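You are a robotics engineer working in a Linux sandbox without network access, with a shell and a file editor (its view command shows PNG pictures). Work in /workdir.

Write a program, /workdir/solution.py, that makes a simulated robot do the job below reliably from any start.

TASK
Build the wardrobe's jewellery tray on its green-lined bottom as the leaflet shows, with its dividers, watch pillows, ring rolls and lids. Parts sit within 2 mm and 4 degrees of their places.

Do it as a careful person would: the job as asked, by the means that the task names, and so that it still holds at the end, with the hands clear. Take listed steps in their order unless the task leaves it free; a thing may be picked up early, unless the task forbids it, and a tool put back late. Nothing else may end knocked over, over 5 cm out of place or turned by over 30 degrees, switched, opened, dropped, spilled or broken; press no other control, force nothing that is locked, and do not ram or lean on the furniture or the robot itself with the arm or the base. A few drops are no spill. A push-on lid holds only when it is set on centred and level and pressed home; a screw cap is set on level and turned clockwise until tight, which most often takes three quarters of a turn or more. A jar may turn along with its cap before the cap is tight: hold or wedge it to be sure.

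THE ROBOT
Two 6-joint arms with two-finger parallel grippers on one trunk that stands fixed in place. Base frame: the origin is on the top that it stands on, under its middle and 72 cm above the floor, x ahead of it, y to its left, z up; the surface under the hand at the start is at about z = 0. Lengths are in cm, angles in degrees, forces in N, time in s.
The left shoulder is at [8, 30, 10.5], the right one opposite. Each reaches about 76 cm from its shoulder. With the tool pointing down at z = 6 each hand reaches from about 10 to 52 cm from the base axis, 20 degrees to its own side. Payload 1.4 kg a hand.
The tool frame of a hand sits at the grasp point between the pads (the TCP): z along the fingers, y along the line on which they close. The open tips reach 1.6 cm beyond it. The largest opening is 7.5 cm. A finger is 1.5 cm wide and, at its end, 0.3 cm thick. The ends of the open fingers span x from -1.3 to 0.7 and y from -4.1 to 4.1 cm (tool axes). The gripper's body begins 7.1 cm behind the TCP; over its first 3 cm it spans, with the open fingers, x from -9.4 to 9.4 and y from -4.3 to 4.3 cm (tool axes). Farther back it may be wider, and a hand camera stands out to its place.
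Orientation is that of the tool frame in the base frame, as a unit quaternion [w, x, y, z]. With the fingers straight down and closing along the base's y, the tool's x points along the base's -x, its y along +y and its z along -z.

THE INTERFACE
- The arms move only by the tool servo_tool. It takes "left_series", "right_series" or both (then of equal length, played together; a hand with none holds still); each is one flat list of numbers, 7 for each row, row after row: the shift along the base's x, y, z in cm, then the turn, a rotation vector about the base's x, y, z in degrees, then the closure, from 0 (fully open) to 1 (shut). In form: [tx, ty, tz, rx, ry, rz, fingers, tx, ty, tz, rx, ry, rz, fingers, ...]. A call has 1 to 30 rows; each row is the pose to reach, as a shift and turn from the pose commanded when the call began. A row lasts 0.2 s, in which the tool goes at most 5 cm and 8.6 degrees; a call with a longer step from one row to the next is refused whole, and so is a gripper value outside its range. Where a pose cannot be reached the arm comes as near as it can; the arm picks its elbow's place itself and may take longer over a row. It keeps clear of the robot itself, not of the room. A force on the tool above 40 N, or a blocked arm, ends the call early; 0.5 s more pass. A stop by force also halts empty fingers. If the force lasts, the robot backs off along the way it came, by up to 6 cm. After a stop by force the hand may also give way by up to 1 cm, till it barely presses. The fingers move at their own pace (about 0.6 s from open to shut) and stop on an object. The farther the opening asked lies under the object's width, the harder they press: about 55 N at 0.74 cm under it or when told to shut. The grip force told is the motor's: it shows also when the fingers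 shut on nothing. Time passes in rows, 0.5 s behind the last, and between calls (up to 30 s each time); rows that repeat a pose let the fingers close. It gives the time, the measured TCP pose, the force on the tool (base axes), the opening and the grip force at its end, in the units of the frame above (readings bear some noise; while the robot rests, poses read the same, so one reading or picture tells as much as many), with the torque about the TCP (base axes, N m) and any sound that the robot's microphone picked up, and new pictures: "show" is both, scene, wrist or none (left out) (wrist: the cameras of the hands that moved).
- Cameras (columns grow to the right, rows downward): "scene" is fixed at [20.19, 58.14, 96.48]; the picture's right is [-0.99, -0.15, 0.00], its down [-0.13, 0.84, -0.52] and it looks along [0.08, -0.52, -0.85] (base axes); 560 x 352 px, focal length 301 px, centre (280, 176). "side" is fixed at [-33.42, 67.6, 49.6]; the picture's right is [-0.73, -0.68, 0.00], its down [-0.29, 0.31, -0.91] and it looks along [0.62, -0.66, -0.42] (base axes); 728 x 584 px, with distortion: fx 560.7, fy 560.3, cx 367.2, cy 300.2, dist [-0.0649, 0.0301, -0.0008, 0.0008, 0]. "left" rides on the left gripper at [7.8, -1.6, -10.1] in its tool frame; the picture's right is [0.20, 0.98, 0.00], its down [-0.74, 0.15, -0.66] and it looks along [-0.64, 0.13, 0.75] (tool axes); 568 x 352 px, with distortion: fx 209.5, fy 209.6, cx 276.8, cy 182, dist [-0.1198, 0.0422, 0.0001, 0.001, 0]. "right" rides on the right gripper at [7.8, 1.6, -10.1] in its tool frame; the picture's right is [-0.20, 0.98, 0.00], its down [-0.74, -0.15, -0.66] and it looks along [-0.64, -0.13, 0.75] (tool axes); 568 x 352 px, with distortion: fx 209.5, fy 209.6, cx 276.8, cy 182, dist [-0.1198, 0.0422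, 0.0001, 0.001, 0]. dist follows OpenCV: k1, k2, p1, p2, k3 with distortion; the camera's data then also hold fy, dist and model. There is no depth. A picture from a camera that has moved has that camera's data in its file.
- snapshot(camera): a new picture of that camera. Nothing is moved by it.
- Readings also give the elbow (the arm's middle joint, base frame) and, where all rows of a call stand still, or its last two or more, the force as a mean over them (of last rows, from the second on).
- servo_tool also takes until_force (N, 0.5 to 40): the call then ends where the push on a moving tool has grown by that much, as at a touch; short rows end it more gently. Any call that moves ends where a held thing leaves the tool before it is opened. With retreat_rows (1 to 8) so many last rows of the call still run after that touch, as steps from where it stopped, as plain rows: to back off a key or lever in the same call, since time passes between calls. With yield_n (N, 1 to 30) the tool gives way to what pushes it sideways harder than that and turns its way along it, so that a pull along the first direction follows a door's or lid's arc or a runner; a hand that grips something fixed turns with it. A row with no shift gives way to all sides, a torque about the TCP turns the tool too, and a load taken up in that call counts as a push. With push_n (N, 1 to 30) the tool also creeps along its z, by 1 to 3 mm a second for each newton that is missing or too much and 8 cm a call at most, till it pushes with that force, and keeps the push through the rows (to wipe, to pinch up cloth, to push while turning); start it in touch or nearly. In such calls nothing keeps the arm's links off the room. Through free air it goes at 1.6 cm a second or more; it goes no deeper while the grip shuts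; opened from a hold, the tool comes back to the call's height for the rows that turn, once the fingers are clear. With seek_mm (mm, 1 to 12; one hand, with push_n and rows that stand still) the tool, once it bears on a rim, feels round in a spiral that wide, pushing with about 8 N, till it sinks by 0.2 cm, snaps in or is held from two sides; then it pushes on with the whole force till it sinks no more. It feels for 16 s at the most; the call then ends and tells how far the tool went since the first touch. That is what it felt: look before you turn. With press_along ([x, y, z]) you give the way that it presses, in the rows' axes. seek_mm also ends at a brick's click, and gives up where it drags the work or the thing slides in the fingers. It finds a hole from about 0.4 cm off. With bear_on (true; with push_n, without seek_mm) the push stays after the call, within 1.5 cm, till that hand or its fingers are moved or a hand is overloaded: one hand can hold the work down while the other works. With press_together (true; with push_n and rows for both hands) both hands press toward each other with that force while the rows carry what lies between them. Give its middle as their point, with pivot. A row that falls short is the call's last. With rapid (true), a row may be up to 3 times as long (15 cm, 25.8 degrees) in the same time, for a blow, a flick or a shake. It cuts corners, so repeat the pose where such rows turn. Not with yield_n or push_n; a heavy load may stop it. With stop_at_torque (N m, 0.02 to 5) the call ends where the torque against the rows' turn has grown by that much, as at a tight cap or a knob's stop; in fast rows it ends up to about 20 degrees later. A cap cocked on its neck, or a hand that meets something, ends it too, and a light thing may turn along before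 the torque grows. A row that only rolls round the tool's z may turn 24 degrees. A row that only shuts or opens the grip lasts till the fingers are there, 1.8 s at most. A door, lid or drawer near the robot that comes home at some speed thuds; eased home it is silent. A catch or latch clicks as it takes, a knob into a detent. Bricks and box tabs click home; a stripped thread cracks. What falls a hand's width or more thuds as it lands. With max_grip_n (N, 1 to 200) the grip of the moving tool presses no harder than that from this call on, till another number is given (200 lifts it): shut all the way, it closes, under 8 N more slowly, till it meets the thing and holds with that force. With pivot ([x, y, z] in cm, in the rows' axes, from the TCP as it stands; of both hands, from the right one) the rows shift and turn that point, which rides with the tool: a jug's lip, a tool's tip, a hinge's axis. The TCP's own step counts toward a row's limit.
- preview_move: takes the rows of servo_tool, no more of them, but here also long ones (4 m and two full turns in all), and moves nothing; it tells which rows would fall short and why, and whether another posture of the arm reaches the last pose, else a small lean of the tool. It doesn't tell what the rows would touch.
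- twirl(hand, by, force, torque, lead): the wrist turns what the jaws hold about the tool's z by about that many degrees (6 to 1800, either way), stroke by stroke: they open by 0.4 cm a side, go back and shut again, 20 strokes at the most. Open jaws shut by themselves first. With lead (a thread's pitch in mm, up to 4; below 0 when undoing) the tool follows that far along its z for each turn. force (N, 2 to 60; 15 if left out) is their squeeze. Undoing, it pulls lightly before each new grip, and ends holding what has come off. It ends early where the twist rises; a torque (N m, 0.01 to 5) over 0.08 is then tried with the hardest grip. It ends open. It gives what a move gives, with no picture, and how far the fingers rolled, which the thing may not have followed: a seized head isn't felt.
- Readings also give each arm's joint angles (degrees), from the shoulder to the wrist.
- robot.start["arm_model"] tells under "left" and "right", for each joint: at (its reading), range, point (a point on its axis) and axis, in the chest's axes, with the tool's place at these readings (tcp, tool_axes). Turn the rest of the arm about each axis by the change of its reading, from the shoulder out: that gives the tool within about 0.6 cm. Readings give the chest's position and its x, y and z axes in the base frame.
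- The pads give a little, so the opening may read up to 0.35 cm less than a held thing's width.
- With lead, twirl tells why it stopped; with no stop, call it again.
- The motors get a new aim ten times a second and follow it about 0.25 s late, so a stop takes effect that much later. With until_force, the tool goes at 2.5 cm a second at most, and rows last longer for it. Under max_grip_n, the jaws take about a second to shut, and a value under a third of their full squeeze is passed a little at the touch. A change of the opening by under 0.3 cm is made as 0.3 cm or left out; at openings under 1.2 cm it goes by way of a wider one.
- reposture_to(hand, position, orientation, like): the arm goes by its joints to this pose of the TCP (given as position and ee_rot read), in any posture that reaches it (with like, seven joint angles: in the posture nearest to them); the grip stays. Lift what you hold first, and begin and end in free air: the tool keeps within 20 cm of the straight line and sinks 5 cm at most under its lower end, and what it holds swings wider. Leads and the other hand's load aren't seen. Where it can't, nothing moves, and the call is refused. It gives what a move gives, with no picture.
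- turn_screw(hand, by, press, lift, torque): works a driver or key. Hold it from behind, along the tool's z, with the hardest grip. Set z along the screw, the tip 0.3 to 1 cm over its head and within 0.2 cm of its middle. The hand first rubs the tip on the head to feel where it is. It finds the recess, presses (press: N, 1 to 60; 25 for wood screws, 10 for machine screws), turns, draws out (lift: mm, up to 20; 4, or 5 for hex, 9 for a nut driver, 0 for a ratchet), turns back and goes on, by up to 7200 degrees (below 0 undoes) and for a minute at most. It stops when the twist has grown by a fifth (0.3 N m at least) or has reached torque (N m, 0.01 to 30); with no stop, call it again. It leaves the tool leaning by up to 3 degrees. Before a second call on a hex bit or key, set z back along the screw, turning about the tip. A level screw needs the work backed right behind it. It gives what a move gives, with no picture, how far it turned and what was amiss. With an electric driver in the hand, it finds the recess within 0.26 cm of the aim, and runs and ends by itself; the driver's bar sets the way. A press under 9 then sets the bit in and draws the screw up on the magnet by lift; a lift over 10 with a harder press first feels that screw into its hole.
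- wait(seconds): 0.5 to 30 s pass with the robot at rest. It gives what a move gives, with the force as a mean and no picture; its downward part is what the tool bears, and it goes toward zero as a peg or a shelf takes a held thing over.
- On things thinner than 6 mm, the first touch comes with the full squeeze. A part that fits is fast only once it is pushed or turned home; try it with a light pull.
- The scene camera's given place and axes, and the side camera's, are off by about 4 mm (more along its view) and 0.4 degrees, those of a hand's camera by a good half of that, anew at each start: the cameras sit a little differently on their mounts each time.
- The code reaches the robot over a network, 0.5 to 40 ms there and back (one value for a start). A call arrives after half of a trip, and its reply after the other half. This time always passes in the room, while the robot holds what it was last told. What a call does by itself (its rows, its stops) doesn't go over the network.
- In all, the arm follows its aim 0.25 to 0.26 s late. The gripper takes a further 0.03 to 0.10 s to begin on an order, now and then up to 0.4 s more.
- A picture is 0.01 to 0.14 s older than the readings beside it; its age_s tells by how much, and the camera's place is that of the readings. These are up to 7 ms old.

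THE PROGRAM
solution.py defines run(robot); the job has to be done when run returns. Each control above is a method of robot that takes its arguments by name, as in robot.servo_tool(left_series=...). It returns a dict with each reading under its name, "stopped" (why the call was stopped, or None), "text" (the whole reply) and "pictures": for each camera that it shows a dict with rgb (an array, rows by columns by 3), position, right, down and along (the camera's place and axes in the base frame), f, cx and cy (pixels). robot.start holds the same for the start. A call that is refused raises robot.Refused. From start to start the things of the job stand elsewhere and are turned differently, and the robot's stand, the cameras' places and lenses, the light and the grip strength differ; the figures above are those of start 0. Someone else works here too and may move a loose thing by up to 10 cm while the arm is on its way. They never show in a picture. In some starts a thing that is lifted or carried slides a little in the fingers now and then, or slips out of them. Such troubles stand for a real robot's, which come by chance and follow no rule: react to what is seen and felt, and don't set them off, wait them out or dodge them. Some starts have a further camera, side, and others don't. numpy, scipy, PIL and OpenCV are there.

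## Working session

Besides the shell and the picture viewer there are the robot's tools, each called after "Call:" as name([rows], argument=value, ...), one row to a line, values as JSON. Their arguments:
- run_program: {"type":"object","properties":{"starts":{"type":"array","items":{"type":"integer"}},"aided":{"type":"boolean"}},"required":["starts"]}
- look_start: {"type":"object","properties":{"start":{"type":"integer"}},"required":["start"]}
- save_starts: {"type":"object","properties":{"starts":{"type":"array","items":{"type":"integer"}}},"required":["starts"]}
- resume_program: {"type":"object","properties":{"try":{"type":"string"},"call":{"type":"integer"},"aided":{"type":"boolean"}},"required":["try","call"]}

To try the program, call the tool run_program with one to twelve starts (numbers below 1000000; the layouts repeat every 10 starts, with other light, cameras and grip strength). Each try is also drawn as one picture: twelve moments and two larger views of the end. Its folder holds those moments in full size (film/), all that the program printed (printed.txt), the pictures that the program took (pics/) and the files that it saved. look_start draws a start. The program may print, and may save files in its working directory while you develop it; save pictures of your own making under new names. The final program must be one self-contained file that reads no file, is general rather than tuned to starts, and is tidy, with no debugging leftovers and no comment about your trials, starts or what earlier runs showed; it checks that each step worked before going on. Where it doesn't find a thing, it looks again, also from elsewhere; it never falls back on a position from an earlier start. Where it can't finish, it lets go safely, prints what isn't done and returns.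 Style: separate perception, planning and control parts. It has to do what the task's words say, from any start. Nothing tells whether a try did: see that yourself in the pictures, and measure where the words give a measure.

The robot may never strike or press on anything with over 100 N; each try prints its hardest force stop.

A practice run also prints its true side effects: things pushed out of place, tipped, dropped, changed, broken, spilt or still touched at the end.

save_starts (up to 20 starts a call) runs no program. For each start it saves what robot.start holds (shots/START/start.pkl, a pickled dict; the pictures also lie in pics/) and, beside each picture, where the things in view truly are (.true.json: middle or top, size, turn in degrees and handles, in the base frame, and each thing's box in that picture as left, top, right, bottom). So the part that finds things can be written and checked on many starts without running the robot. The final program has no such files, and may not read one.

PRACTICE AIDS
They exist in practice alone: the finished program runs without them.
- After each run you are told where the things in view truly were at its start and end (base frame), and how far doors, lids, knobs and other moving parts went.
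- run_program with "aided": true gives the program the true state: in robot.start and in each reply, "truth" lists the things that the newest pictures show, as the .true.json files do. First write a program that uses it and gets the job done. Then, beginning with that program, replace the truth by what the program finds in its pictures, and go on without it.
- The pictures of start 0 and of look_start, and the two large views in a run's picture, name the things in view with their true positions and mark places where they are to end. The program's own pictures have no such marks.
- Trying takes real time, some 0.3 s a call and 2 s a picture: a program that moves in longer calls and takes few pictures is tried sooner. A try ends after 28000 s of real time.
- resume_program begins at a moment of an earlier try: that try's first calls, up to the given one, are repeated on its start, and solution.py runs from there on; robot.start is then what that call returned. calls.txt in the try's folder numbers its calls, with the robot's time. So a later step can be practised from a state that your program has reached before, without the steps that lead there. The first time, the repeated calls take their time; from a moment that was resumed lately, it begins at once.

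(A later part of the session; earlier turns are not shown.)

```bash
cd /workdir; cat src/40_finder.py
```

```text
# ======================================================================================
# Perception: finding things anywhere on the table
# ======================================================================================

CELL = .5
CELLS = np.dstack(np.mgrid[-20:90:CELL, -95:95:CELL])

# What each material may be taken for, as pine is for cream where the light falls on it.
LOOKS = np.eye(UNKNOWN + 1, dtype=np.float32)
LOOKS[[BRASS, CREAM], PINE] = LOOKS[PINE, BRASS] = 1

# The leaflet's dark pictures, then the blank paper between them: x, z and width of each.
LEAFLET_PRINT = ((-15.5, 17, 5), (-10.3, 3.6, 7), (10, 3.2, 9))
LEAFLET_BLANK = ((0, 3.2, 7), (18, 3.2, 4), (-18.3, 3.2, 3), (15.3, 10, 8))


def cell_values(chart, points):
    index = np.rint((points[..., :2] - CELLS[0, 0]) / CELL).astype(int)
    return chart[tuple(np.moveaxis(np.clip(index, 0, np.array(chart.shape) - 1), -1, 0))]


def blend(views, images, z):
    """Sums an image of each view over the cells at a height; close, steep views count most."""
    points, total = np.dstack([CELLS, np.full(CELLS.shape[:2], z)]), 0
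    for view, image in zip(views, images):
        rays = view.pose[:3, 3] - points
        weight = view.shows(points) * view.focal[0] * rays[..., Z] / (rays ** 2).sum(2)
        total = total + np.maximum(weight, 0)[..., None] * sample(image, view.project(points)[0])
    return total


def find_table(views):
    """The cells within the table's outline, and those where its cool, bare top shows."""
    images = [np.dstack([view.materials[..., TABLE] * (view.warmth < .06),
                         1 - view.materials[..., UNKNOWN]]) for view in views]
    cool, seen = cv2.split(blend(views, images, 0))
    bare = ndimage.binary_opening(cool > .6 * seen + .1, iterations=3)
    bare = ndimage.binary_propagation(bare & (np.abs(CELLS - (25, 0)) < (30, 45)).all(2), mask=bare)
    spans = []
    for counts in (bare.sum(1), (bare & (CELLS[..., X] < 50)).sum(0)):
        wide = counts > .4 * counts.max()
        spans.append((wide.cumsum() > 2) & (wide[::-1].cumsum()[::-1] > 2))
    return np.outer(*spans), bare & np.outer(*spans)


def find_leaflet(views, table, bare):
    """The pose in which the leaflet's print best matches the views and its foot the end of the
    bare table, or None."""
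    images = []
    for view in views:
        green = view.materials[..., GREEN] + view.materials[..., UNKNOWN]
        dark = green + view.materials[..., WALNUT] + view.materials[..., RED]
        images.append(np.dstack([green, dark, (1 - dark) * (view.warmth > .05), np.ones_like(dark)]))
    clues = []
    for colour, (x, z, width) in zip((0, 1, 1, 2, 2, 2, 2), LEAFLET_PRINT + LEAFLET_BLANK):
        total = blend(views, images, z)
        patch = grid(x + width * np.linspace(-.45, .45, 6), z * .837 - 11.75 + np.arange(-1, 2), [0])
        clues.append(((total[..., colour] + .1) / (total[..., 3] + .5), patch))
    clues += [(chart, grid(np.arange(-20, 21, 2), ys, [0]))
              for chart, ys in ((1 - .95 * bare, (-11, -9)), (.3 + .7 * bare, (-12.5, -13.5)))]
    chart, patch = clues[0]
    turns = turn(Z, np.arange(0, 360, 4)) @ pose(-patch.mean(0))
    poses = np.array([shift(*anchor) @ turns for anchor in CELLS[::2, ::2][(chart > .3)[::2, ::2]]])
    poses = poses.reshape(-1, 4, 4)
    score = 1. * cell_values(table, poses[:, :3, 3])
    for chart, patch in clues:
        poses, score = poses[score > .15], score[score > .15]
        score *= cell_values(chart, apply_each(poses, patch)).mean(1) ** .3
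    if not len(poses):
        return None
    best = poses[score.argmax()]
    steps = np.array([difference(T, best) for T in poses[np.argsort(-score)[:25]]])
    return nudge(best, steps[(np.abs(steps) < (4, 4, 1, 1, 1, 13)).all(1)].mean(0))


@cache
def probes(shape, count):
    """Rows of point, normal times area, and material, spread evenly over a thing's faces."""
    faces, rows = shape.size.prod() / shape.size, []
    for axis, sign in itertools.product(range(3), (-1, 1)):
        number = int(count / 2 * (.85 * faces[axis] / faces.sum() + .05))
        shares = np.full((number, 3), .5)
        shares[:, np.arange(3) != axis] = \
            np.c_[np.arange(number) / number + .5 / number, np.arange(number) * .618034 + .3] % 1
        normal = sign * np.eye(3)[axis]
        eye = shape.middle + 3e3 * normal
        rays = shape.low + shares * shape.size - eye
        depth, thing, material, _ = cast(eye, rays, alone(shape, np.eye(4)))
        rows.append(np.c_[eye + depth[:, None] * rays,
                          np.tile(faces[axis] / number * normal, (number, 1)), material][thing == 0])
    return np.random.default_rng(0).permutation(np.vstack(rows))


class Witness:
    """What one view shows that the known things do not account for; the view's pose may be off
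    by some slack, in pixels."""
    STRIDE = 2

    def __init__(self, view, table, bodies, slack):
        self.view, self.eye, uv = view, view.pose[:3, 3], view.pixels(self.STRIDE)
        self.width, self.rays = uv.shape[1], view.rays(uv).astype(np.float32)
        odds = sample(view.materials, uv)
        seen = odds @ LOOKS
        seen[..., CREAM] += (1 - odds.sum(2)) * (sample(view.warmth[..., None], uv)[..., 0] > .12)
        nearby = ndimage.maximum_filter(seen, (1 + slack, 1 + slack, 1))
        self.seen, self.nearby = (np.float16(a).reshape(len(self.rays), -1) for a in (seen, nearby))
        self.depth = self.eye[Z] / np.maximum(-self.rays[:, Z], .01)
        on_table = cell_values(table, self.eye + self.depth[:, None] * self.rays)
        self.expected = np.where(on_table, TABLE, UNKNOWN)
        self.depth[~view.clear[tuple(uv.reshape(-1, 2).astype(int).T[::-1])]] = 0
        self.include(bodies)

    def include(self, bodies):
        """Takes further things as known. Then reckons for each pixel what speaks for each material
        being there, what speaks against it, and whether the pixel can tell."""
        for body in bodies:
            depth, _, material, _ = cast(self.eye, self.rays, alone(body.shape, body.pose))
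            front = (material >= 0) & (depth < self.depth)
            self.depth[front], self.expected[front] = depth[front], material[front]
        explained = np.take_along_axis(self.seen, self.expected[:, None], 1)
        pro = (.7 * self.seen + .3 * self.nearby) * (1 - .7 * explained)
        contra = (1 - self.nearby) * (.3 + 2.7 * explained)
        tells = (self.expected[:, None] != np.arange(UNKNOWN + 1)) \
            & (self.expected[:, None] != UNKNOWN)
        self.gains = np.stack([pro * tells, contra * tells, tells], -1).astype(np.float16)

    def gain(self, points, materials):
        """The gains at points, less where the view is coarse and none where they are hidden."""
        uv, depth = self.view.project(points)
        u, v = np.moveaxis((np.clip(uv, 0, self.view.size - 2) / self.STRIDE + .25).astype(int), -1, 0)
        pixel = v * self.width + u
        shows = self.view.inside(uv, 2) & (depth > 2) & (depth < self.depth[pixel] + .5)
        sharpness = np.minimum(1, self.view.focal[0] / np.maximum(depth, 2) / 6)
        return self.gains[pixel, materials] * (shows * sharpness)[..., None]


SEATED, AT_REST, TUMBLED = range(3)     # how a thing may lie


class Search:
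    """Seeks the pose in which one more thing of a kind explains the most of some views."""

    def __init__(self, kind, shape, how, witnesses, rng):
        self.kind, self.shape, self.how, self.witnesses, self.rng = kind, shape, how, witnesses, rng
        self.probes = probes(shape, 600 if how == SEATED else 200).astype(np.float32)
        if how == SEATED:       # in a holder or the tray, parts hide all but each other's tops
            self.probes = self.probes[(self.probes[:, Z] > shape.high[Z] - 1) | (self.probes[:, 5] > 0)]

    def gains(self, poses, which=slice(None)):
        """For each pose the areas in all views that speak for it, against it, and that can tell."""
        rows, total = self.probes[which], np.zeros((len(poses), 3))
        points = apply_each(poses.astype(np.float32), rows[:, :3])
        middles = apply_each(poses, self.shape.middle[None])[:, 0]
        for witness in self.witnesses:
            uv, depth = witness.view.project(middles)
            near = np.flatnonzero(witness.view.inside(uv, -60) & (depth > 2))
            rays = witness.eye - middles[near]
            rays = (rays[:, None] @ poses[near, :3, :3])[:, 0] / norm(rays, axis=1)[:, None]
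            area = np.maximum(rays @ rows[:, 3:6].T, 0) * np.where(rows[:, 6] == BRASS, 6, 1)
            total[near] += (area[:, None] @ witness.gain(points[near], rows[:, 6].astype(int)))[:, 0]
        return total

    def scatter(self, rest, table, count=3000):
        """Poses like a given one, slid and turned to where the thing's colour is unexplained."""
        core = self.shape.solids[{BOTTOM: 1, LID: -1}.get(self.kind, 0)]
        cells = CELLS[::2, ::2][table[::2, ::2]]
        points = np.c_[cells, np.full(len(cells), apply(rest, core.cloud)[:, Z].mean())]
        pro, contra, _ = sum(witness.gain(points, core.material) for witness in self.witnesses).T
        anchors = cells[pro > .5 * contra + .2]
        if not len(anchors):
            return []
        poses = np.tile(rest, (count, 1, 1))
        poses[:, X, 3] += core.high[X] * self.rng.uniform(-.6, .6, count)
        poses = turn(Z, self.rng.uniform(0, 360, count)) @ poses
        poses[:, :2, 3] += self.rng.choice(anchors, count)
        return poses

    def climb(self, poses, spread):
        """Improves the best poses by ever smaller random steps, keeping ever fewer of them."""
        poses = poses[np.argsort(self.gains(poses, slice(40)) @ (-1, .15, 0))[:64]]
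        for scale, kept in zip(np.geomspace(1, .08, 10), (48, 32, 16, 12, 8, 6, 4, 3, 2, 1)):
            steps = scale * np.array(spread) * self.rng.normal(size=(len(poses), 9 + 60 // kept, 6))
            steps[:, 0] = 0
            tried = (poses @ pose(self.shape.middle))[:, None].repeat(steps.shape[1], 1)
            turns = Rotation.from_rotvec(steps[..., 3:].reshape(-1, 3), degrees=True).as_matrix()
            tried[..., :3, :3] = turns.reshape(len(poses), -1, 3, 3) @ tried[..., :3, :3]
            tried[..., :3, 3] += steps[..., :3]
            tried = tried @ pose(-self.shape.middle)
            gain = self.gains(tried.reshape(-1, 4, 4), slice(90 if kept > 10 else None))
            gain = gain.reshape(len(poses), -1, 3) @ (1, -min(1, .25 / scale), 0)
            poses = tried[np.arange(len(poses)), gain.argmax(1)][np.argsort(-gain.max(1))[:kept]]
        return poses[0]

    def match(self, T):
        pro, contra, most = self.gains(T[None])[0]
        if self.kind == LID and self.gains(T[None], self.probes[:, 6] == BRASS)[0] @ (1, 0, -.25) < 0:
            pro = 0
        return Match(pro - contra, most, T)


# A pose, the area that it explains in all views, and the most that it could.
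Match = namedtuple('Match', 'gain most pose')


def rests(kind):
    """The poses in which a thing may rest over the origin."""
    size = SHAPES[kind].size
    on_side = shift(z=size[Y] / 2) @ turn(X, 90) @ shift(z=-size[Z] / 2)
    if kind in BOARDS + CUSHIONS:
        return [np.eye(4), on_side]
    return [shift(z=.2 * (kind == BOTTOM))]


def ways_round(shape):
    """The four half turns, or none, that leave a thing's outline as it is."""
    about = pose(shape.middle)
    return [np.eye(4)] + [about @ turn(axis, 180) @ inv(about) for axis in (Z, X, Y)]


def like_before(body, T):
    """Of the poses that look like T, the one that is upright and heads as the body did."""
    ways = ways_round(body.shape)[:4 if body.kind in BOARDS + CUSHIONS else 2]
    return max((T @ way for way in ways), key=lambda W: 9 * W[Z, Z] + W[:3, X] @ body.value[:3, X])


def mark_evidence(body, T, view, others):
    """How much a view speaks for a board's grooves, notches and holes being where they are in
    pose T: they should look different from the wood beside them."""
    points, normals = apply(T, MARKS[body.kind][:, :3]), MARKS[body.kind][:, 3:] @ T[:3, :3].T
    inward = -np.sign(MARKS[body.kind][:, :1]) * T[:3, X]
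    rays = view.pose[:3, 3] - points
    lines = points[:, None] + np.array([-.2, 0, .2, 1.3, 1.7])[:, None] * inward[:, None]
    uv, depth = view.project(lines)
    scene = Scene([(b.shape, b.pose) for b in others] + view.robot.things, view.robot.balls)
    free = cast(view.pose[:3, 3], -rays, scene)[0] > .98
    facing = np.clip((rays * normals).sum(1) / norm(rays, axis=1) - .2, 0, .5)
    weight = free * view.inside(uv).all(1) * (depth.min(1) > 2) * facing \
        * np.clip(norm(uv[:, 3] - uv[:, 1], axis=1) / 1.3 - 2, 0, 8)
    colours = sample(view.rgb, uv) + 8
    beside = colours[:, 3:].mean(1, keepdims=True)
    contrast = (norm(colours[:, :3] - beside, axis=2) / norm(beside, axis=2)).max(1)
    return weight @ (np.minimum(contrast, .45) - .2)


class Finder:
    """Keeps the tracker's list of things complete and true."""

    LANDMARKS = (BOTTOM, *CUSHIONS, *HOLDERS)

    def __init__(self, tracker):
        self.tracker, self.rng = tracker, np.random.default_rng(0)
        self.table = self.bare_table = None

    def within(self, reach):
        """The table's cells that are no farther than this from an arm's base."""
        return self.table & np.any([norm(CELLS - hand.chain.base[:2], axis=2) < reach
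                                    for hand in self.tracker.hands.values()], 0)

    def witnesses(self, views, rough=False):
        return [Witness(view, self.within(72), self.tracker.resting,
                        14 if rough and view.camera in SIDES else 2) for view in views]

    def overlaps(self, shape, T, how):
        """Whether a shape in a pose would stand in the way of a known thing."""
        core = apply(T, shape.middle + .7 * (shape.skin - shape.middle))
        sole = core * (1, 1, 0) + (0, 0, max(0, apply(T, shape.skin)[:, Z].min()) + .3)
        points = np.vstack([core, sole]) if how == AT_REST else core
        return core[:, Z].min() < -.4 or any(
            how != SEATED and body.shape.distance(apply(inv(body.pose), points)).min() < -.25
            or body.kind in PLACES and shape.distance(apply(inv(T), body.middle)) < .3
            for body in self.tracker.bodies)

    def starts(self, search):
        """Groups of poses from which to seek a thing, and how far to stray from them."""
        kind, length = search.kind, search.shape.size[X]
        if search.how == SEATED:
            poses = [holder.pose @ shift(0, y, SLOT_FLOOR) for y in SLOTS
                     for holder in self.tracker.all(HELD_IN.get(kind))]
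            poses += [tray.pose @ place for tray in self.tracker.all(BOTTOM) for place in PLACES[kind]]
            free = [T for T in poses if not self.overlaps(search.shape, T, SEATED)]
            return [np.array(free)], (.3, .3, 0, 0, 0, 1)
        slide, swing = 1 + length / 20, 3 + 100 / length
        if search.how == AT_REST:
            return [search.scatter(rest, self.within(62)) for rest in rests(kind)], \
                (slide, slide, 0, 0, 0, swing)
        tumbled = rests(kind) + [shift(z=2) @ turn(X, 160)] * (kind == LID)
        return [search.scatter(shift(z=z) @ rest, self.within(62)) for rest in tumbled
                for z in (1, 3, 5)], (slide, slide, 1, 2 * swing, 2 * swing, swing)

    def locate(self, search):
        """The best match from each group of starts."""
        groups, spread = self.starts(search) if self.tracker.lost(search.kind) else ([], None)
        return [search.match(search.climb(poses, spread)) for poses in groups if len(poses)]

    def merit(self, search, match):
        """How much a match is to be preferred to others; nothing if it does not convince."""
        size = search.shape.size
        least = 2 if search.how == SEATED else .25 * size.prod() / size.min()
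        if match.gain < max(least, .4 * match.most) or self.overlaps(search.shape, match.pose, search.how):
            return 0
        return match.gain ** 2 / match.most * (1.1 if is_upright(match.pose) else 1) \
            * (.7 if search.how == TUMBLED else 1)

    def find(self, views, kinds, hows, rough=False):
        """Looks for the lost things of some kinds. Takes the best match of all first, and seeks
        anew wherever that has explained what another match was drawn to."""
        witnesses = self.witnesses(views, rough) if self.tracker.lost(*kinds) else []
        searches = [Search(kind, self.tracker.whole(kind), how, witnesses, self.rng)
                    for kind in kinds for how in hows]
        found = {search: self.locate(search) for search in searches}
        while options := [(merit, search, match) for search in searches for match in found[search]
                          if (merit := self.merit(search, match))]:
            _, best, match = max(options, key=lambda option: option[0])
            body, doubt = self.tracker.lost(best.kind)[0], 1 if rough else .4
            uneven = .2 if best.kind == BOTTOM else {SEATED: .03, AT_REST: .1, TUMBLED: .6}[best.how]
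            swing = 6 if best.kind in HOLDERS else doubt * (3 + 50 / body.shape.size[X])
            self.tracker.put(body, like_before(body, match.pose),
                             (doubt, doubt, uneven, 5 * uneven, 5 * uneven, swing))
            for witness in witnesses:
                witness.include([b for b in self.tracker.resting if body in (b, b.parent)])
            for search in searches:
                if search.kind == best.kind or search.how == SEATED and best.kind in BOARDS or any(
                        search.match(old.pose).gain < old.gain - .1 * old.most for old in found[search]):
                    found[search] = self.locate(search)

    def turn_right(self, body, views):
        """Turns a board's model to the way round that its marks have shown so far. Tells whether
        that is another way than before."""
        ways, others = ways_round(body.shape), [b for b in self.tracker.resting if b is not body]
        body.evidence += [sum(mark_evidence(body, body.pose @ way, view, others) for view in views)
                          for way in ways]
        best = body.evidence[:2 if body.kind == SHORT_WALL or is_upright(body.pose) else 4].argmax()
        body.value, body.evidence = body.value @ ways[best], body.evidence[np.arange(4) ^ best]
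        return best > 0

    def glance(self, views):
        """Finds the table and the leaflet on it."""
        self.table, self.bare_table = find_table(views)
        if (T := find_leaflet(views, self.table, self.bare_table)) is not None:
            self.tracker.put(next(b for b in self.tracker.stock if b.kind == LEAFLET), T, np.zeros(6))

    def first_look(self, views):
        """Finds some landmarks roughly, only to set the cameras right by them."""
        self.glance(views)
        self.find(views, self.LANDMARKS, [AT_REST], rough=True)
        self.tracker.review(views)
        for body in self.tracker.bodies:
            self.tracker.lose(body)
        self.glance(views)

    def sift(self, views, least):
        """Fits everything to the views, and loses the things of whose edges less than a share
        shows. Tells whether there were any."""
        tracker, support = self.tracker, self.tracker.review(views)
        for body in tracker.resting:
            seen = pooled([support[b] for b in support if body in (b, b.parent)])
            body.support = seen
            share = .3 if body.kind in HOLDERS or body.parent else least
            if max(seen.expected * (share - seen.share),
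                   seen.expected_along * (share - .15 - seen.share_along)) > 4:
                tracker.lose(body)
        return len(tracker.bodies) < len(support)

    def take_stock(self, views, hows):
        """Looks for all things that are lost, and again for those that then fit badly."""
        unsure = self.tracker.lost(*BOARDS)
        for least in (.6, .5, .4):
            if self.tracker.lost(*self.LANDMARKS):
                self.find(views, (BOTTOM, *HOLDERS), [AT_REST])
                self.find(views, CUSHIONS, [SEATED, *hows])
                self.tracker.review(views)
            self.find(views, BOARDS, [SEATED])
            self.find(views, (*BOARDS, LID), [SEATED, *hows])
            if not self.sift(views, least):
                break
        for body in unsure:
            if body.known:
                self.turn_right(body, views)
```

```bash
cd /workdir; cat src/50_planner.py src/55_route.py
```

```text
# ======================================================================================
# Planning: clear postures and paths
# ======================================================================================

LIMIT_MARGIN = 2.5      # degrees kept from the joint limits
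CRUISING_HEIGHT = 8     # above all things that may have come to lie on the table unseen


class Planner:
    """Finds postures and paths that are clear, on the tracker's picture of the room."""

    def __init__(self, tracker):
        self.tracker, self.rng = tracker, np.random.default_rng(0)

    def distance(self, points, skip=()):
        """How far points are from the nearest thing that no hand holds."""
        least = np.full(points.shape[:-1], 99.)
        low, high = points.reshape(-1, 3).min(0), points.reshape(-1, 3).max(0)
        for body in self.tracker.resting:
            if body not in skip:
                middle = body.middle
                if norm(middle - middle.clip(low, high)) < norm(body.shape.size) / 2 + 9:
                    least = np.minimum(least, body.shape.distance(apply(inv(body.pose), points)))
        return least

    def balls(self, side, q, opening, load=None):
        """Centres and radii of all that moves with an arm; load is the points of a held part."""
        hand = self.tracker.hands[side]
        points = finger_points(opening) if load is None else np.vstack([finger_points(opening), load])
        return np.concatenate([hand.balls_at(q), apply_each(hand.pose_at(q), points)], -2), \
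            np.r_[BALL_RADII, np.zeros(len(points))]

    def load_of(self, side):
        body = self.tracker.held_by(side)
        return apply(body.value, body.shape.skin) if body else None

    def partner_of(self, side):
        """The balls of the other arm, as it stands."""
        other = self.tracker.hands[other_side(side)]
        return np.c_[self.balls(other.side, other.joints, other.opening, self.load_of(other.side))]

    def gaps(self, side, q, opening, load=None, skip=(), partner=np.zeros((0, 4))):
        """For each posture: how far the arm is from things, how far its fingers and load are,
        how high all that is over the table, and how far it is from the rest of the robot."""
        centres, radii = self.balls(side, q, opening, load)
        stand, hand, arm = (LINK_BALLS[:, 0] < 2).sum(), (LINK_BALLS[:, 0] < 6).sum(), len(BALL_RADII)
        room = self.distance(centres[:, stand:], skip) - radii[stand:]
        own = norm(centres[:, hand:, None] - centres[:, None, :stand], axis=3) \
            - radii[hand:, None] - radii[:stand]
        fixed = np.vstack([MAST_BALLS, partner])
        others = (cdist(centres.reshape(-1, 3), fixed[:, :3]) - fixed[:, 3]).min(1)
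        others = others.reshape(len(q), -1) - radii
        return np.c_[room[:, :arm - stand].min(1), room[:, arm - stand:].min(1),
                     (centres[..., Z] - radii)[:, stand:].min(1),
                     np.minimum(own.min((1, 2)), others.min(1))]

    def present_gaps(self, side, q):
        return self.gaps(side, q, self.tracker.hands[side].opening, self.load_of(side), (),
                         self.partner_of(side))

    def reach(self, side, poses):
        """The joint readings for tool poses, and their margins from the limits."""
        hand = self.tracker.hands[side]
        q = hand.readings_for(np.asarray(poses))
        return q, hand.chain.margin(q)

    def first_reached(self, side, poses):
        """The first of some tool poses that an arm reaches, or else the last."""
        return poses[np.r_[self.reach(side, poses)[1][:-1] > LIMIT_MARGIN, True].argmax()]

    def highest(self, side, T, heights):
        """The tool pose raised by the first of these heights that the arm reaches."""
        return self.first_reached(side, [shift(z=height) @ T for height in (*heights, 0)])

    def ranked(self, side, poses, costs, least=LIMIT_MARGIN + .5):
        """Of candidates with some tool poses each: (cost, index, postures) of those that the arm
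        reaches, the most comfortable first."""
        if not len(poses):
            return []
        q, margin = self.reach(side, poses)
        margin = margin.min(1)
        costs = costs + 8 / np.maximum(margin, 1) + np.abs(q[:, 0, 4] - 90) / 60
        return [(costs[i], i, q[i]) for i in np.argsort(costs) if margin[i] > least]

    def path(self, side, goal):
        """Postures from the present one to the goal: the shortest clear way of many tried."""
        hand = self.tracker.hands[side]
        start, ways = hand.joints, [np.array([hand.joints, goal])]
        for wildness in np.linspace(.1, 1, 260):
            shares = np.sort(self.rng.uniform(-.1, 1.1, self.rng.integers(1, 4)).clip(0, 1))
            stops = start + np.outer(shares, goal - start)
            stops += self.rng.uniform(0, 1) * (RAISED - stops) * (0, 1, 1, 1, 1, 0)
            stops += wildness * self.rng.normal(size=stops.shape) * (12, 10, 12, 12, 6, 35)
            if hand.chain.margin(stops).min() > LIMIT_MARGIN:
                ways.append(np.vstack([start, stops, goal]))
        ends = self.present_gaps(side, ways[0])

        def lack(q, gone):
            """The greatest share by which a way misses the gaps wanted, which grow from its ends."""
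            from_ends = np.minimum(ends[0] + gone / 12, ends[1] + (gone[-1] - gone) / 12) - .2
            wanted = np.minimum((3, 3, CRUISING_HEIGHT, 3), from_ends)
            return ((wanted - self.present_gaps(side, q)) / np.maximum(wanted, .5)).max()

        best, least = None, .7
        for way in sorted(ways, key=lambda w: norm(np.diff(w.T).T * (1, 1, 1, .6, .6, .4), axis=1).sum()):
            q = np.vstack([np.linspace(a, b, 2 + int(np.abs(b - a).max() / 2))[1:]
                           for a, b in zip(way, way[1:])])
            gone = np.cumsum(np.abs(np.diff(np.vstack([start, q]), axis=0)).max(1))[:, None]
            few = slice((len(q) - 1) % 4, None, 4)
            if lack(q[few], gone[few]) < least and (missing := lack(q, gone)) < least:
                best, least = q, missing
            if least <= .05:
                break
        if best is None:
            raise Trouble(f'there is no clear way for the {side} arm')
        return best

    def rest(self, side):
        """A posture in which an arm is out of the other's way."""
        outward = -1 if side == 'left' else 1
        q = np.array([RAISED + (outward * azimuth, 0, 0, 0, 0, 0) for azimuth in (60, 75, 45, 90)])
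        return q[np.argmax(np.minimum(self.gaps(side, q, FULL_OPENING).min(1), 5))]

    def viewpoint(self, side, target, radius, lowest, unlike=()):
        """A posture, with the fingers above a height, from which a hand's camera sees the
        surroundings of a point closely and steeply, and not from where it has before."""
        hand, lens = self.tracker.hands[side], self.tracker.lenses[side]
        azimuth = np.degrees(np.arctan2(*(target - hand.chain.base)[1::-1]))
        q = self.rng.uniform((-45 - azimuth, -45, 40, 55, 30, -112),
                             (45 - azimuth, 50, 135, 84, 150, 112), (5000, 6))
        tools = hand.pose_at(q)
        fine = (tools[:, Z, 3] > lowest) & (hand.chain.margin(q) > LIMIT_MARGIN)
        q, cameras = q[fine], tools[fine] @ self.tracker.cameras[side].value
        points = target + radius * grid(*[np.linspace(-1, 1, 4)] * 2, (0,))
        rays = cameras[:, None, :3, 3] - points
        merit = (lens.shows(apply_each(inv(cameras), points)) * rays[..., Z] ** 2
                 / norm(rays, axis=2) ** 3).mean(1)
        for place in unlike:
            merit *= np.minimum(1, norm(cameras[:, :3, 3] - place, axis=1) / 20)
        q = q[np.argsort(-merit / (1 + np.abs(q - hand.joints).sum(1) / 2000))[:60]]
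        return q[np.argmax(np.minimum(self.present_gaps(side, q).min(1), 4))]


# ======================================================================================
# Planning: how a part gets to its place
# ======================================================================================

# A way to hold a part: the tool's pose in the part's frame, the part's width there, the
# opening on the way in, how far back the tips clear the part, its use and how unwelcome it is.
Grasp = namedtuple('Grasp', 'pose width opening depth use cost')
FIT, STAND, PASS = 'fit', 'stand', 'pass'       # the most that can be done with a part so held

# What to do next with a held part: FIT it in a seat, STAND it at a pose on the table, or PASS
# it at a pose in the air to the other hand, which takes it with a grasp.
Step = namedtuple('Step', 'action pose grasp', defaults=[None])

# Where a board is held to be fitted: so that the hand's camera sees the end that goes in first.
FITTING_OFFSETS = {LONG_WALL: (6.4, 8.5), SHORT_WALL: (1.6, 4), LONG_DIVIDER: (6.2, 8.5),
                   SHORT_DIVIDER: (1.3, 0, 5.6)}

# How far above its place a part first meets the tray, and how far above it is let go.
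ENTRY = {LONG_WALL: .9, SHORT_WALL: 4.5, LONG_DIVIDER: 4.5, SHORT_DIVIDER: 4.5,
         ROLL: 3.6, PILLOW: 4.5, LID: 1.3}
RELEASE = {ROLL: 2.2, PILLOW: 1.9}


def face_grasps(kind, face, width, bite, use, offsets, yaws=(0, 180), leans=(0,)):
    """Grasps whose tips reach so far past a face, which is a pose with its z outward. The
    offsets along the face come with their costs."""
    grasps, hand = [], LINK_BALLS[LINK_BALLS[:, 0] == 6]
    opening = min(width + (2 if kind in CUSHIONS else 2.4), FULL_OPENING)
    for yaw, (offset, cost), lean, tilt in itertools.product(
            yaws, offsets, leans, (0, -10, 10, -20, 20, -30, 30, -40)):
        T = face @ turn(Z, yaw) @ shift(offset, 0, -bite) @ turn(X, lean) \
            @ shift(z=FINGERTIP * (bite > 1)) @ turn(Y, tilt) @ shift(z=FINGERTIP * (bite <= 1)) \
            @ turn(X, 180)
        if (SHAPES[kind].distance(apply(T, hand[:, 1:4])) > hand[:, 4] + .4).all():
            grasps.append(Grasp(T, width, opening, bite + .9, use,
                                cost + abs(tilt) / 12 + abs(lean) / 3 + .3 * (yaw % 90 > 0)))
    return grasps


@cache
def top_grasps(kind, use):
    """Grasps from above, to fit a part or to stand it elsewhere."""
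    length, width, height = SHAPES[kind].size
    top, leans = shift(z=height), (0,) if use == FIT else (0, -8, 8, -16, 16)
    if kind == LID:
        return face_grasps(kind, top, 1.2, 1.4, use, [(0, 0)], range(0, 360, 30), leans)
    if kind in CUSHIONS:
        return face_grasps(kind, top, width, 1.7 if kind == ROLL else 1.95, use, [(0, 0)], leans=leans)
    offsets = [(x, .8 * i) for i, x in enumerate(FITTING_OFFSETS[kind])] if use == FIT else \
        [(x, abs(x) / 6) for x in (0, 1.5, -1.5, 6.2, -6.2, 10.5, -10.5) if abs(x) < length / 2 - 2]
    return face_grasps(kind, top, width, 2.05, use, offsets, leans=leans)


@cache
def tumbled_grasps(kind):
    """Grasps on a part that lies on its side or on its top."""
    length, width, height = SHAPES[kind].size
    offsets = [(x, abs(abs(x) - 4.5) / 6) for x in (0, 2, -2, 4.5, -4.5, 8, -8) if abs(x) < length / 2 - 1]
    grasps = face_grasps(kind, turn(X, 180), width, .95 if kind == LID else 2, PASS, offsets)
    for angle in (90, -90) * (kind != LID):
        side = shift(z=height / 2) @ turn(X, angle) @ shift(z=width / 2)
        grasps += face_grasps(kind, side, height, min(width - .12, 1.9), PASS, offsets)
    return grasps


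def squared(grasp):
    """A grasp as it is once the pads have turned the part square to themselves."""
    closing = grasp.pose[:3, Y]
    axis = np.eye(3)[np.abs(closing).argmax()] * np.sign(closing[np.abs(closing).argmax()])
    return grasp._replace(pose=nudge(grasp.pose, np.r_[0, 0, 0, np.degrees(np.cross(closing, axis))]))


def visits(T, grasp):
    """The tool's poses in taking a part from poses T: on it, drawn back, and lifting it."""
    tool = T @ grasp.pose
    return np.stack([tool, tool @ shift(z=-grasp.depth), shift(z=2.2) @ tool], -3)


class Route:
    """Plans how parts of one kind get to some places in the tray."""

    def __init__(self, planner, bare_table, kind, places, least=LIMIT_MARGIN + .5):
        self.planner, self.tracker, self.bare_table = planner, planner.tracker, bare_table
        self.kind, self.shape, self.least = kind, SHAPES[kind], least
        self.seats = seats(kind, places)

    def fittings(self, side, grasps):
        """Yields (grasp, seat) for the grasps with which an arm can fill a place, each costed for
        that too, the best first."""
        heights, done = (RELEASE.get(self.kind, 0), ENTRY[self.kind] + 1.3), set()
        parts = np.array([[self.tracker.tray.pose @ shift(z=h) @ seat for h in heights]
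                          for seat in self.seats])
        dips = turn(Y, (0, -5 * (self.kind in BOARDS)))
        tools = np.concatenate([parts @ grasp.pose @ dips for grasp in grasps])
        costs = np.repeat([grasp.cost for grasp in grasps], len(parts))
        for cost, i, q in self.planner.ranked(side, tools, costs, self.least):
            grasp, seat = divmod(i, len(parts))
            if grasp not in done and (self.planner.gaps(side, q, grasps[grasp].width + .8)
                                      > (.8, -.4 if self.kind in CUSHIONS else .1, 0, 1)).all():
                done.add(grasp)
                yield grasps[grasp]._replace(cost=cost), self.seats[seat]

    def is_open(self):
        """Whether an arm reaches one of the places."""
        return any(next(self.fittings(side, top_grasps(self.kind, FIT)), None) for side in SIDES)

    @cached_property
    def fitting(self):
        return {side: [grasp for grasp, _ in self.fittings(side, top_grasps(self.kind, FIT))]
                for side in SIDES}

    def picks(self, side, body, T, grasps, room=.3):
        """Yields the grasps, with their costs, by which an arm can take a part from pose T."""
        grasps = [grasp for grasp in grasps if (T @ grasp.pose)[Z, Z] < -.5]
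        tools = np.array([visits(T, grasp) for grasp in grasps])
        for cost, i, q in self.planner.ranked(side, tools, np.array([grasp.cost for grasp in grasps])):
            if (self.planner.gaps(side, q, grasps[i].opening, skip=(body,)) > (.8, room, -.6, 1)).all():
                yield grasps[i]._replace(cost=cost)

    def pick(self, bodies, whim=0):
        """The best (side, part, grasp) to start with, or None. A whim varies the choice."""
        def options(grasps_of, room):
            found = [(grasp.cost + whim * self.planner.rng.random(), side, body, grasp)
                     for body in bodies for side in SIDES for grasp in
                     itertools.islice(self.picks(side, body, body.pose, grasps_of(side, body), room), 5)]
            return [option[1:] for option in sorted(found, key=lambda option: option[0])]

        def any_grasps(_, body):
            grasps = top_grasps(self.kind, STAND) + tumbled_grasps(self.kind)
            in_slot = self.kind in BOARDS and body.pose[Z, 3] > .5
            return [g for g in grasps if not in_slot or abs(g.pose[Z, Y]) < .1 or g.use == PASS]

        for room in (.3, -.1):
            for option in options(lambda side, _: self.fitting[side], room):
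                return option
            for side, body, grasp in options(any_grasps, room):
                if self.next_step(side, body, squared(grasp)):
                    return side, body, grasp
        return None

    def next_step(self, side, body, grasp, passes=2):
        """What brings a part that is held with a grasp nearer to its place, or None."""
        if grasp.use == FIT:
            for _, seat in self.fittings(side, [grasp]):
                return Step(FIT, seat)
        if grasp.use != PASS and (spot := self.spot(side, body, grasp)) is not None:
            return Step(STAND, spot)
        taker = other_side(side)
        for grasps in (self.fitting[taker], top_grasps(self.kind, STAND)) if passes else ():
            for offer, taken in itertools.islice(self.hand_overs(side, body, grasp, grasps), 3):
                if self.next_step(taker, body, taken, passes - 1):
                    return Step(PASS, offer, taken)
        return None

    def free_spots(self, body):
        """Poses on the bare table that are clear of other things, and how clear each is."""
        x, y, yaw = np.random.default_rng(0).uniform((4, -60, -180), (58, 60, 180), (6000, 3)).T
        spots = turn(Z, yaw)
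        spots[:, :2, 3] = np.c_[x, y]
        outline = apply_each(spots, self.shape.skin[self.shape.skin[:, Z] < .01])
        on_table = cell_values(self.bare_table, outline).all(1)
        room = self.planner.distance(outline[on_table] + (0, 0, .4), (body,)).min(1)
        return spots[on_table][room > 1.5], room[room > 1.5]

    def spot(self, side, body, grasp, anywhere=False):
        """Where an arm can stand a part so that it can be taken again to be fitted, or None."""
        spots, room = self.free_spots(body)
        costs = np.full(len(spots), 0. if anywhere else np.inf)
        for taker in SIDES:
            for other in self.fitting[taker][:24]:
                margin = self.planner.reach(taker, shift(z=3) @ spots @ other.pose)[1]
                costs = np.minimum(costs, np.where(margin > 6, other.cost + 12 / margin.clip(1), np.inf))
        spots, costs = spots[np.isfinite(costs)], (costs + 6 / np.minimum(room, 6))[np.isfinite(costs)]
        for _, i, q in self.planner.ranked(side, visits(spots, grasp), costs)[:40]:
            if (self.planner.gaps(side, q, grasp.opening, skip=(body,)) > (1.2, .8, -.6, 1.5)).all() and (
                    anywhere or any(next(self.picks(taker, body, spots[i], self.fitting[taker], .8), None)
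                                    for taker in SIDES)):
                return spots[i]
        return None

    def hand_overs(self, side, body, grasp, grasps):
        """Yields (pose, grasp) for where an arm can offer a part, and how the other can take it."""
        taker, planner = other_side(side), self.planner
        grasps = [g for g in grasps if abs(g.pose[Z, Y]) < .1 and (
            self.kind == LID or abs(g.pose[X, 3] - grasp.pose[X, 3]) > min(5.5, self.shape.size[X] / 4))]
        offers = np.array([flat(x, y, z, yaw) @ turn(X, roll) @ turn(Y, pitch)
                           for x, y, z, yaw, roll, pitch in np.random.default_rng(0).uniform(
                               (18, -14, 11, -180, -100, -20), (40, 14, 24, 180, 100, 20), (3000, 6))])

        def both_ends(T):
            return np.stack([T, T @ shift(z=-5)], -3)

        given = planner.ranked(side, both_ends(offers @ grasp.pose), 0, 8)[:150] if grasps else []
        options = [(cost + more, i, q, k, q2) for cost, i, q in given for more, k, q2 in planner.ranked(
            taker, both_ends(offers[i] @ np.array([g.pose for g in grasps])),
            np.array([g.cost for g in grasps]), 8)[:8]]
        done = set()
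        for _, i, q, k, q2 in sorted(options, key=lambda option: option[0])[:400]:
            giver = np.vstack([np.c_[planner.balls(side, posture, grasp.opening)] for posture in q])
            arm = apply(inv(offers[i]), self.tracker.hands[taker].balls_at(q2[0]))
            if k not in done and (self.shape.distance(arm) - BALL_RADII).min() > .4 \
                    and planner.gaps(taker, q2, grasps[k].opening, None, (body,), giver).min() > 1.5 \
                    and planner.gaps(side, q, grasp.opening, apply(inv(grasp.pose), self.shape.skin),
                                     (body,)).min() > 3:
                done.add(k)
                yield offers[i], grasps[k]


def plan_pull(planner, table, jobs):
    """How to pull the tray by a fitted wall until the places of some (kind, place) are all well
    within reach: (side, wall, grasp, the shift of the tray), or None."""
    tracker, tray = planner.tracker, planner.tracker.tray
    home, parts = tray.value, [body for body in tracker.bodies if tray in (body, body.parent)]
    for step in sorted(grid(np.arange(-16, 9, 1.5), np.arange(-15, 16, 1.5), (0,)), key=norm)[1:]:
        swept = apply(home, tray.shape.skin) + np.linspace(.2, 1, 5)[:, None, None] * step
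        if planner.distance(swept, parts).min() < .8 or not cell_values(table, swept).all():
            continue
        tray.value = pose(step) @ home
        blocked = next((i for i, (kind, place) in enumerate(jobs)
                        if not Route(planner, None, kind, [place], 9).is_open()), None)
        tray.value = home
        if blocked is not None:
            jobs = [jobs[blocked]] + jobs[:blocked] + jobs[blocked + 1:]
            continue
        options = []
        for wall, side in itertools.product(parts, SIDES):
            grasps = top_grasps(wall.kind, STAND) if wall.kind in (LONG_WALL, SHORT_WALL) else []
            grasps = [g._replace(cost=g.cost + norm(np.cross((wall.pose @ g.pose - home)[:3, 3], step)[Z])
                                 / norm(step)) for g in grasps if abs(g.pose[Z, Y]) < .1
                      and planner.reach(side, pose(1.2 * step) @ wall.pose @ g.pose)[1] > 5]
            picks = Route(planner, None, wall.kind, []).picks(side, wall, wall.pose, grasps)
            options += [(side, wall, grasp, step) for grasp in itertools.islice(picks, 1)]
        if options:
            return min(options, key=lambda option: option[2].cost)
    return None
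```

```bash
cd /workdir; cat src/60_arm.py src/65_fitting.py
```

```text
# ======================================================================================
# Control: one arm
# ======================================================================================

ROW_SHIFT, ROW_TURN = 4.3, 7.5      # the longest step from one row to the next
GRIP_FORCE = {ROLL: 12, PILLOW: 12}

# Shaking the joints by this much from row to row frees them from their friction.
SHAKE = np.array([.6, 1.4, -1.4, .9, .8, .8])


def row_lengths(poses, start):
    """How far poses are from a start, in longest rows."""
    turns = Rotation.from_matrix(poses[:, :3, :3] @ start[:3, :3].T).magnitude()
    return np.maximum(norm(poses[:, :3, 3] - start[:3, 3], axis=1) / ROW_SHIFT,
                      np.degrees(turns) / ROW_TURN)


def snapshot(robot, tracker, camera):
    return tracker.view(camera, robot.snapshot(camera=camera)['pictures'][camera])


class Arm:
    """Moves a tool to where it truly has to be, grips, and looks through its camera."""

    def __init__(self, robot, planner, side):
        self.robot, self.planner, self.side = robot, planner, side
        self.tracker, self.hand = planner.tracker, planner.tracker.hands[side]
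        self.commanded, self.opening = read_pose(robot.start, side), self.hand.opening
        self.grasp, self.taken_from, self.setbacks = None, None, 0

    @property
    def load(self):
        return self.tracker.held_by(self.side)

    def posture(self):
        """The posture last commanded."""
        return self.hand.chain.inverse(self.commanded)

    def aim(self):
        """The true pose that the last command stands for."""
        return self.hand.pose_at(self.posture())

    def play(self, postures, touching=False, **options):
        """Runs through postures, a row for each or more where it takes that."""
        poses, last = [], self.commanded
        for T in self.hand.chain.forward(np.clip(postures, *(self.hand.chain.limits + (.2, -.2)).T)):
            count = int(row_lengths(T[None], last)[0] - 1e-3) + 1
            poses += list(between(last, T, np.linspace(0, 1, count + 1)[1:]))
            last = T
        closure = float(np.clip(1 - self.opening / FULL_OPENING, 0, 1))
        while poses:
            steps = np.array([difference(T, self.commanded) for T in poses[:30]])
            steps = steps[np.cumsum(norm(steps[:, 3:], axis=1) > 120) == 0]
            rows = np.c_[steps, np.full(len(steps), closure)].ravel().tolist()
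            reply = self.robot.servo_tool(**{self.side + '_series': rows}, show='none', **options)
            self.tracker.follow(reply, touching)
            self.commanded, poses = poses[len(steps) - 1], poses[len(steps):]
            if reply['stopped'] or 'out of reach' in reply['text']:
                self.commanded = read_pose(reply, self.side)
                raise Trouble(f'the {self.side} arm was stopped: {reply["stopped"] or "out of reach"}')

    def postures_for(self, poses):
        q, margin = self.planner.reach(self.side, np.asarray(poses))
        if margin.min() < -.8:
            raise Trouble(f'the {self.side} arm does not reach')
        return q

    def travel(self, goal):
        """Goes to a posture by a clear way."""
        way = self.planner.path(self.side, goal)
        poses, last, stops = self.hand.chain.forward(way), self.commanded, []
        while not stops or stops[-1] < len(way) - 1:
            first = stops[-1] + 1 if stops else 0
            pace = min(1, .3 + .25 * len(stops), .3 + .06 * (len(way) - first))
            within = np.cumsum(row_lengths(poses[first:], last) > pace) == 0
            stops.append(first + max(0, within.sum() - 1))
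            last = poses[stops[-1]]
        self.play(way[stops])

    def travel_over(self, T, heights):
        """Goes by a clear way to above a pose, by the first of some heights that it reaches."""
        self.travel(self.postures_for(self.planner.highest(self.side, T, heights)))

    def is_parked(self):
        return np.abs(self.hand.joints - self.planner.rest(self.side)).max() < 5

    def park(self):
        if not self.is_parked():
            self.travel(self.planner.rest(self.side))

    def lead(self, poses, touching=True):
        """Leads the tool through poses, a row for each, with the joints shaken loose."""
        q = self.postures_for(poses)
        swings = np.linspace(*(.7, .4) if touching else (1, .25), len(q)) * (-1) ** np.arange(len(q))
        self.play(np.vstack([q + np.outer(swings, SHAKE), q[-1]]), touching)

    def ease_to(self, T, pace=.8, rows_to_settle=1, touching=False):
        """Goes straight to a pose, by so many cm a row."""
        step = difference(T, self.aim())
        count = 1 + int(max(norm(step[:3]), norm(step[3:]) / 4) / pace)
        shares = np.r_[np.linspace(0, 1, count + 1)[1:], np.ones(rows_to_settle)]
        self.lead(between(self.aim(), T, shares), touching)

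    def settle_at(self, T):
        """Comes to rest at a pose in free air; later commands make up for how far it fell short."""
        self.ease_to(T, rows_to_settle=8)
        self.commanded = self.hand.chain.forward(.4 * self.posture() + .6 * self.hand.joints)

    def lift(self, heights=(7, 6, 5, 3.5, 2.2)):
        self.ease_to(self.planner.highest(self.side, self.aim(), heights))

    def withdraw(self, distance):
        """Draws the fingers back along themselves, as far as the arm allows."""
        self.ease_to(self.planner.first_reached(self.side, [
            self.aim() @ shift(z=-share * distance) for share in (1, .8, .6, .4, 0)]))

    def grip(self, opening, **options):
        self.opening = min(opening, FULL_OPENING)
        self.play([self.posture()] * 4, **options)

    def view(self):
        return snapshot(self.robot, self.tracker, self.side)

    def close_on(self, body, grasp):
        """Grips a part that is between the fingers."""
        soft = body.kind in GRIP_FORCE
        self.grip(0, max_grip_n=GRIP_FORCE.get(body.kind, 200))
        if abs(self.hand.opening - grasp.width + .15) > (.9 if soft else .35):
            raise Trouble(f'the fingers missed the {body.kind}')
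        self.grasp, self.taken_from, self.setbacks = grasp, body.pose, 0

    def take_over(self, body):
        """Takes the gripped part as moving with the hand, and as lying square between the pads."""
        on_knob = body.kind == LID and self.grasp.use != PASS
        self.tracker.attach(body, self.hand, [.1, .5, .05, 5, .5, .5 if on_knob else 4])
        between_pads = [(0, 0, 0), (0, 0, 4)] if on_knob else \
            apply(squared(self.grasp).pose, [(0, 0, 2), (-4, 0, -2), (4, 0, -2)])
        self.tracker.constrain(body, self.hand, between_pads, Y, 0,
                               .08 if body.kind in GRIP_FORCE else .015)
        body.place = None

    def is_empty(self):
        return self.hand.opening < self.grasp.width / 2

    def check_hold(self, slip=.07):
        """Looks how the part lies between the fingers now, where it may have slipped so far."""
        body = self.load
        if self.is_empty():
            raise Trouble(f'the {body.kind} has slipped out')
        support = self.tracker.refit(self.view(), body, (slip, .3, 1))
        if support[body].poor:
            raise Trouble(f'the {body.kind} has shifted in the fingers')
        return support

    def let_go(self, parent, spare):
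        """Opens the fingers by so much; the part then stays with another frame, or with none."""
        self.tracker.attach(self.load, parent, [.1, .1, .2, 1, 1, 1])
        self.grip(self.hand.opening + spare)

    def get_clear(self):
        """Gets out of whatever the hand was at, with its part if it still has it."""
        self.grip(self.opening)
        if self.load and self.is_empty():
            self.tracker.lose(self.load)
        if not self.load and self.opening == 0:
            self.grip(self.hand.opening + 1)
        if self.load:
            self.lift()
        elif not self.is_parked():
            self.withdraw(4)


# ======================================================================================
# Control: leading a held part into its seat
# ======================================================================================

# The boards whose grooves take the ends of a board.
MATES = {SHORT_WALL: LONG_WALL, LONG_DIVIDER: SHORT_WALL, SHORT_DIVIDER: LONG_WALL}


def sway(count, radius):
    """Circles, as complex numbers, of ten rows each; they swell at first and die away at last."""
    rows = np.arange(count)
    return radius * np.interp(rows, (0, 5, count - 8, count - 1), (0, 1, 1, 0)) \
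        * np.exp(.2j * np.pi * rows)


class Fitting:
    """What fitting a board and fitting a block have in common."""

    def __init__(self, arm, seat):
        self.arm, self.seat, self.tracker = arm, seat, arm.tracker
        self.body, self.entry = arm.load, ENTRY[arm.load.kind]

    def arrive(self, T):
        """Carries the part over the tray and makes sure that the tray is still there."""
        tray = self.tracker.tray
        self.arm.travel_over(T, (2, 1))
        self.tracker.unsettle(tray, .1)
        support = self.arm.check_hold()
        if pooled([support[body] for body in support if tray in (body, body.parent)]).share < .45:
            self.tracker.unsettle(tray, 1)
            raise Trouble('the tray is not where it was')

    def hover(self, tool, times):
        for _ in range(times):
            self.arm.settle_at(tool())
            self.arm.check_hold(.01)

    def push(self, poses):
        self.arm.lead(poses)
        self.tracker.unsettle(self.tracker.tray, .04)
        self.arm.check_hold(.03)

    def repeat(self, attempt, times):
        """Makes ever bolder attempts until one works."""
        if not any(attempt(boldness) for boldness in range(times)):
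            raise Trouble(f'the {self.body.kind} does not go in')

    def finish(self):
        """Lets the part go; it is expected to lie in its seat then."""
        arm, tray = self.arm, self.tracker.tray
        arm.ease_to(arm.hand.pose, rows_to_settle=3, touching=True)
        arm.let_go(tray, 1)
        spread = [.06, .06, .04] + [6 / self.body.shape.size[X]] * 3
        self.tracker.put(self.body, self.seat, np.multiply(spread, 1 + (self.body.kind in CUSHIONS)), tray)
        arm.withdraw(4)


class BoardFitting(Fitting):
    """Starts the end of a board that the camera sees, then the other, and pushes it home. An
    end that meets the rim of its groove or the top of its pin is swayed until it sinks."""

    def __init__(self, arm, seat):
        super().__init__(arm, seat)
        self.on_pins = self.body.kind == LONG_WALL
        self.near = np.sign(self.body.value[X, X])
        self.half = PINS[-1, X] if self.on_pins else self.body.shape.size[X] / 2
        self.slope, self.short = (.8, 0) if self.on_pins else (1.4, -.15)

    def target(self):
        """The seat in the base frame, moved to where the grooves for it have come to be."""
        seat = self.seat
        mates = [b for b in self.tracker.all(MATES.get(self.body.kind)) if b.place is not None]
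        if mates:
            ends = apply(seat, grid((-self.half, self.half), (0,), (self.entry,)))
            mates = [min(mates, key=lambda b: norm(b.place[:3, 3] - end)) for end in ends]
            a, b = (apply(mate.value @ inv(mate.place), end) for mate, end in zip(mates, ends))
            seat = flat(*(a + b)[:2] / 2, seat[Z, 3], np.degrees(np.arctan2(*(b - a)[1::-1])))
        return self.tracker.tray.pose @ seat

    def tool(self, depths, along=0, across=(0, 0)):
        """The tool's pose at which the near and the far end are so deep in, and so far aside."""
        tilt, yaw = (np.degrees(np.arcsin(self.near * (a - b) / 2 / self.half))
                     for a, b in (depths, across))
        part = shift(self.near * (self.half + along), across[0], self.entry - depths[0]) \
            @ turn(Z, yaw) @ turn(Y, tilt) @ shift(-self.near * self.half)
        return self.target() @ part @ inv(self.body.value)

    def dipped(self, depth, aside=0j):
        """The tool's pose with the near end at a depth, and the far end held higher."""
        return self.tool((depth, depth - self.slope), self.short + self.on_pins * aside.real,
                         (aside.imag, aside.imag))

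    def depths(self):
        """How deep the near and the far end are in."""
        ends = grid((self.near * self.half, -self.near * self.half), (0,), (0,))
        return self.entry - apply(inv(self.target()) @ self.body.pose, ends)[:, Z]

    def near_end_is_in(self):
        return self.depths()[0] > (.35 if self.on_pins else .65)

    def start_near_end(self, boldness):
        self.hover(lambda: self.dipped(-.7), 2)
        count = 29 if boldness == 0 else 56
        depths = np.interp(np.linspace(0, 1, count), (0, .1, .8, 1),
                           (-.7, -.2, .7, 1 if self.on_pins else 1.4))
        self.push([self.dipped(*row) for row in zip(depths, sway(count, .1 + .16 * boldness))])
        return self.near_end_is_in()

    def start_far_end(self, boldness):
        """In grooves the near end is kept against the back of its own, so that the far end clears."""
        if not self.near_end_is_in():
            self.repeat(self.start_near_end, 5)
        depths = np.interp(np.linspace(0, 1, 56), (0, .1, .7, 1),
                           (-.6, -.3, .8, 1.3 if self.on_pins else 1.9))
        aside = sway(56, .22 + .2 * boldness)
        along = np.interp(depths, (-.6, -.3, .6, 1), (self.short, *[.3 + .1 * boldness] * 2, 0)) \
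            + np.interp(depths, (.6, 1), (0, .7)) * aside.real
        self.push([self.tool((max(d, .8 if self.on_pins else 1), d), a * (not self.on_pins), (0, s))
                   for d, a, s in zip(depths, along, aside.imag)])
        return self.depths().min() > (.4 if self.on_pins else 1.2)

    def push_home(self, boldness):
        """The board is home at its full depth, or near that once it goes no deeper."""
        before, beyond = self.depths().min(), self.entry + .8 + .5 * boldness
        depths = np.r_[np.linspace(before - .2, beyond, 12 + int(3 * self.entry)), [beyond] * 4]
        self.push([self.tool((d, d), s.real, (s.imag, s.imag))
                   for d, s in zip(depths, sway(len(depths), .08 + .15 * boldness))])
        after = self.depths().min()
        return after > self.entry - (.45 if boldness and after < before + .08 else .15)

    def run(self):
        self.arrive(self.dipped(-1.3))
        self.repeat(self.start_far_end, 4)
        self.repeat(self.push_home, 4)
        self.finish()


class BlockFitting(Fitting):
    """Lowers a cushion or a lid into its cell."""

    def tool(self, height, x=0, y=0):
        return self.tracker.tray.pose @ self.seat @ shift(x, y, height) @ inv(self.body.value)

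    def height(self):
        """How far the highest corner of the part's underside is above its seat."""
        corners = self.body.shape.corners()[::2]
        return apply(inv(self.tracker.tray.pose @ self.seat) @ self.body.pose, corners)[:, Z].max()

    def lower_cushion(self, boldness):
        """A cushion goes down until the fingers reach the dividers, and slides the rest."""
        release = RELEASE[self.body.kind]
        heights = np.interp(np.arange(29), (0, 25), (self.entry + .5, release - .3 - .3 * boldness))
        self.push([self.tool(h, s.real, s.imag) for h, s in zip(heights, sway(29, .05 + .15 * boldness))])
        return self.height() < release + .75

    def lower_lid(self, boldness):
        """A lid passes the wall's top with room, then goes down along the wall."""
        to_wall = np.sign(self.seat[:2, 3] @ self.seat[:2, Y])
        heights = np.interp(np.linspace(0, 1, 56), (0, .15, .3, .85, 1), (self.entry + .5, .9, .65, -.3, -.7))
        across = to_wall * np.interp(heights, (.7, .9), (.2 + .1 * boldness, -.25))
        along = sway(56, .15 + .17 * boldness).real
        self.push([self.tool(*row) for row in zip(heights, along, across)])
        return self.height() < .25

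    def lower(self, boldness):
        self.hover(lambda: self.tool(self.entry + .5), 2)
        return self.lower_lid(boldness) if self.body.kind == LID else self.lower_cushion(boldness)

    def run(self):
        self.arrive(self.tool(self.entry + 1.3))
        self.repeat(self.lower, 4)
        self.finish()
```

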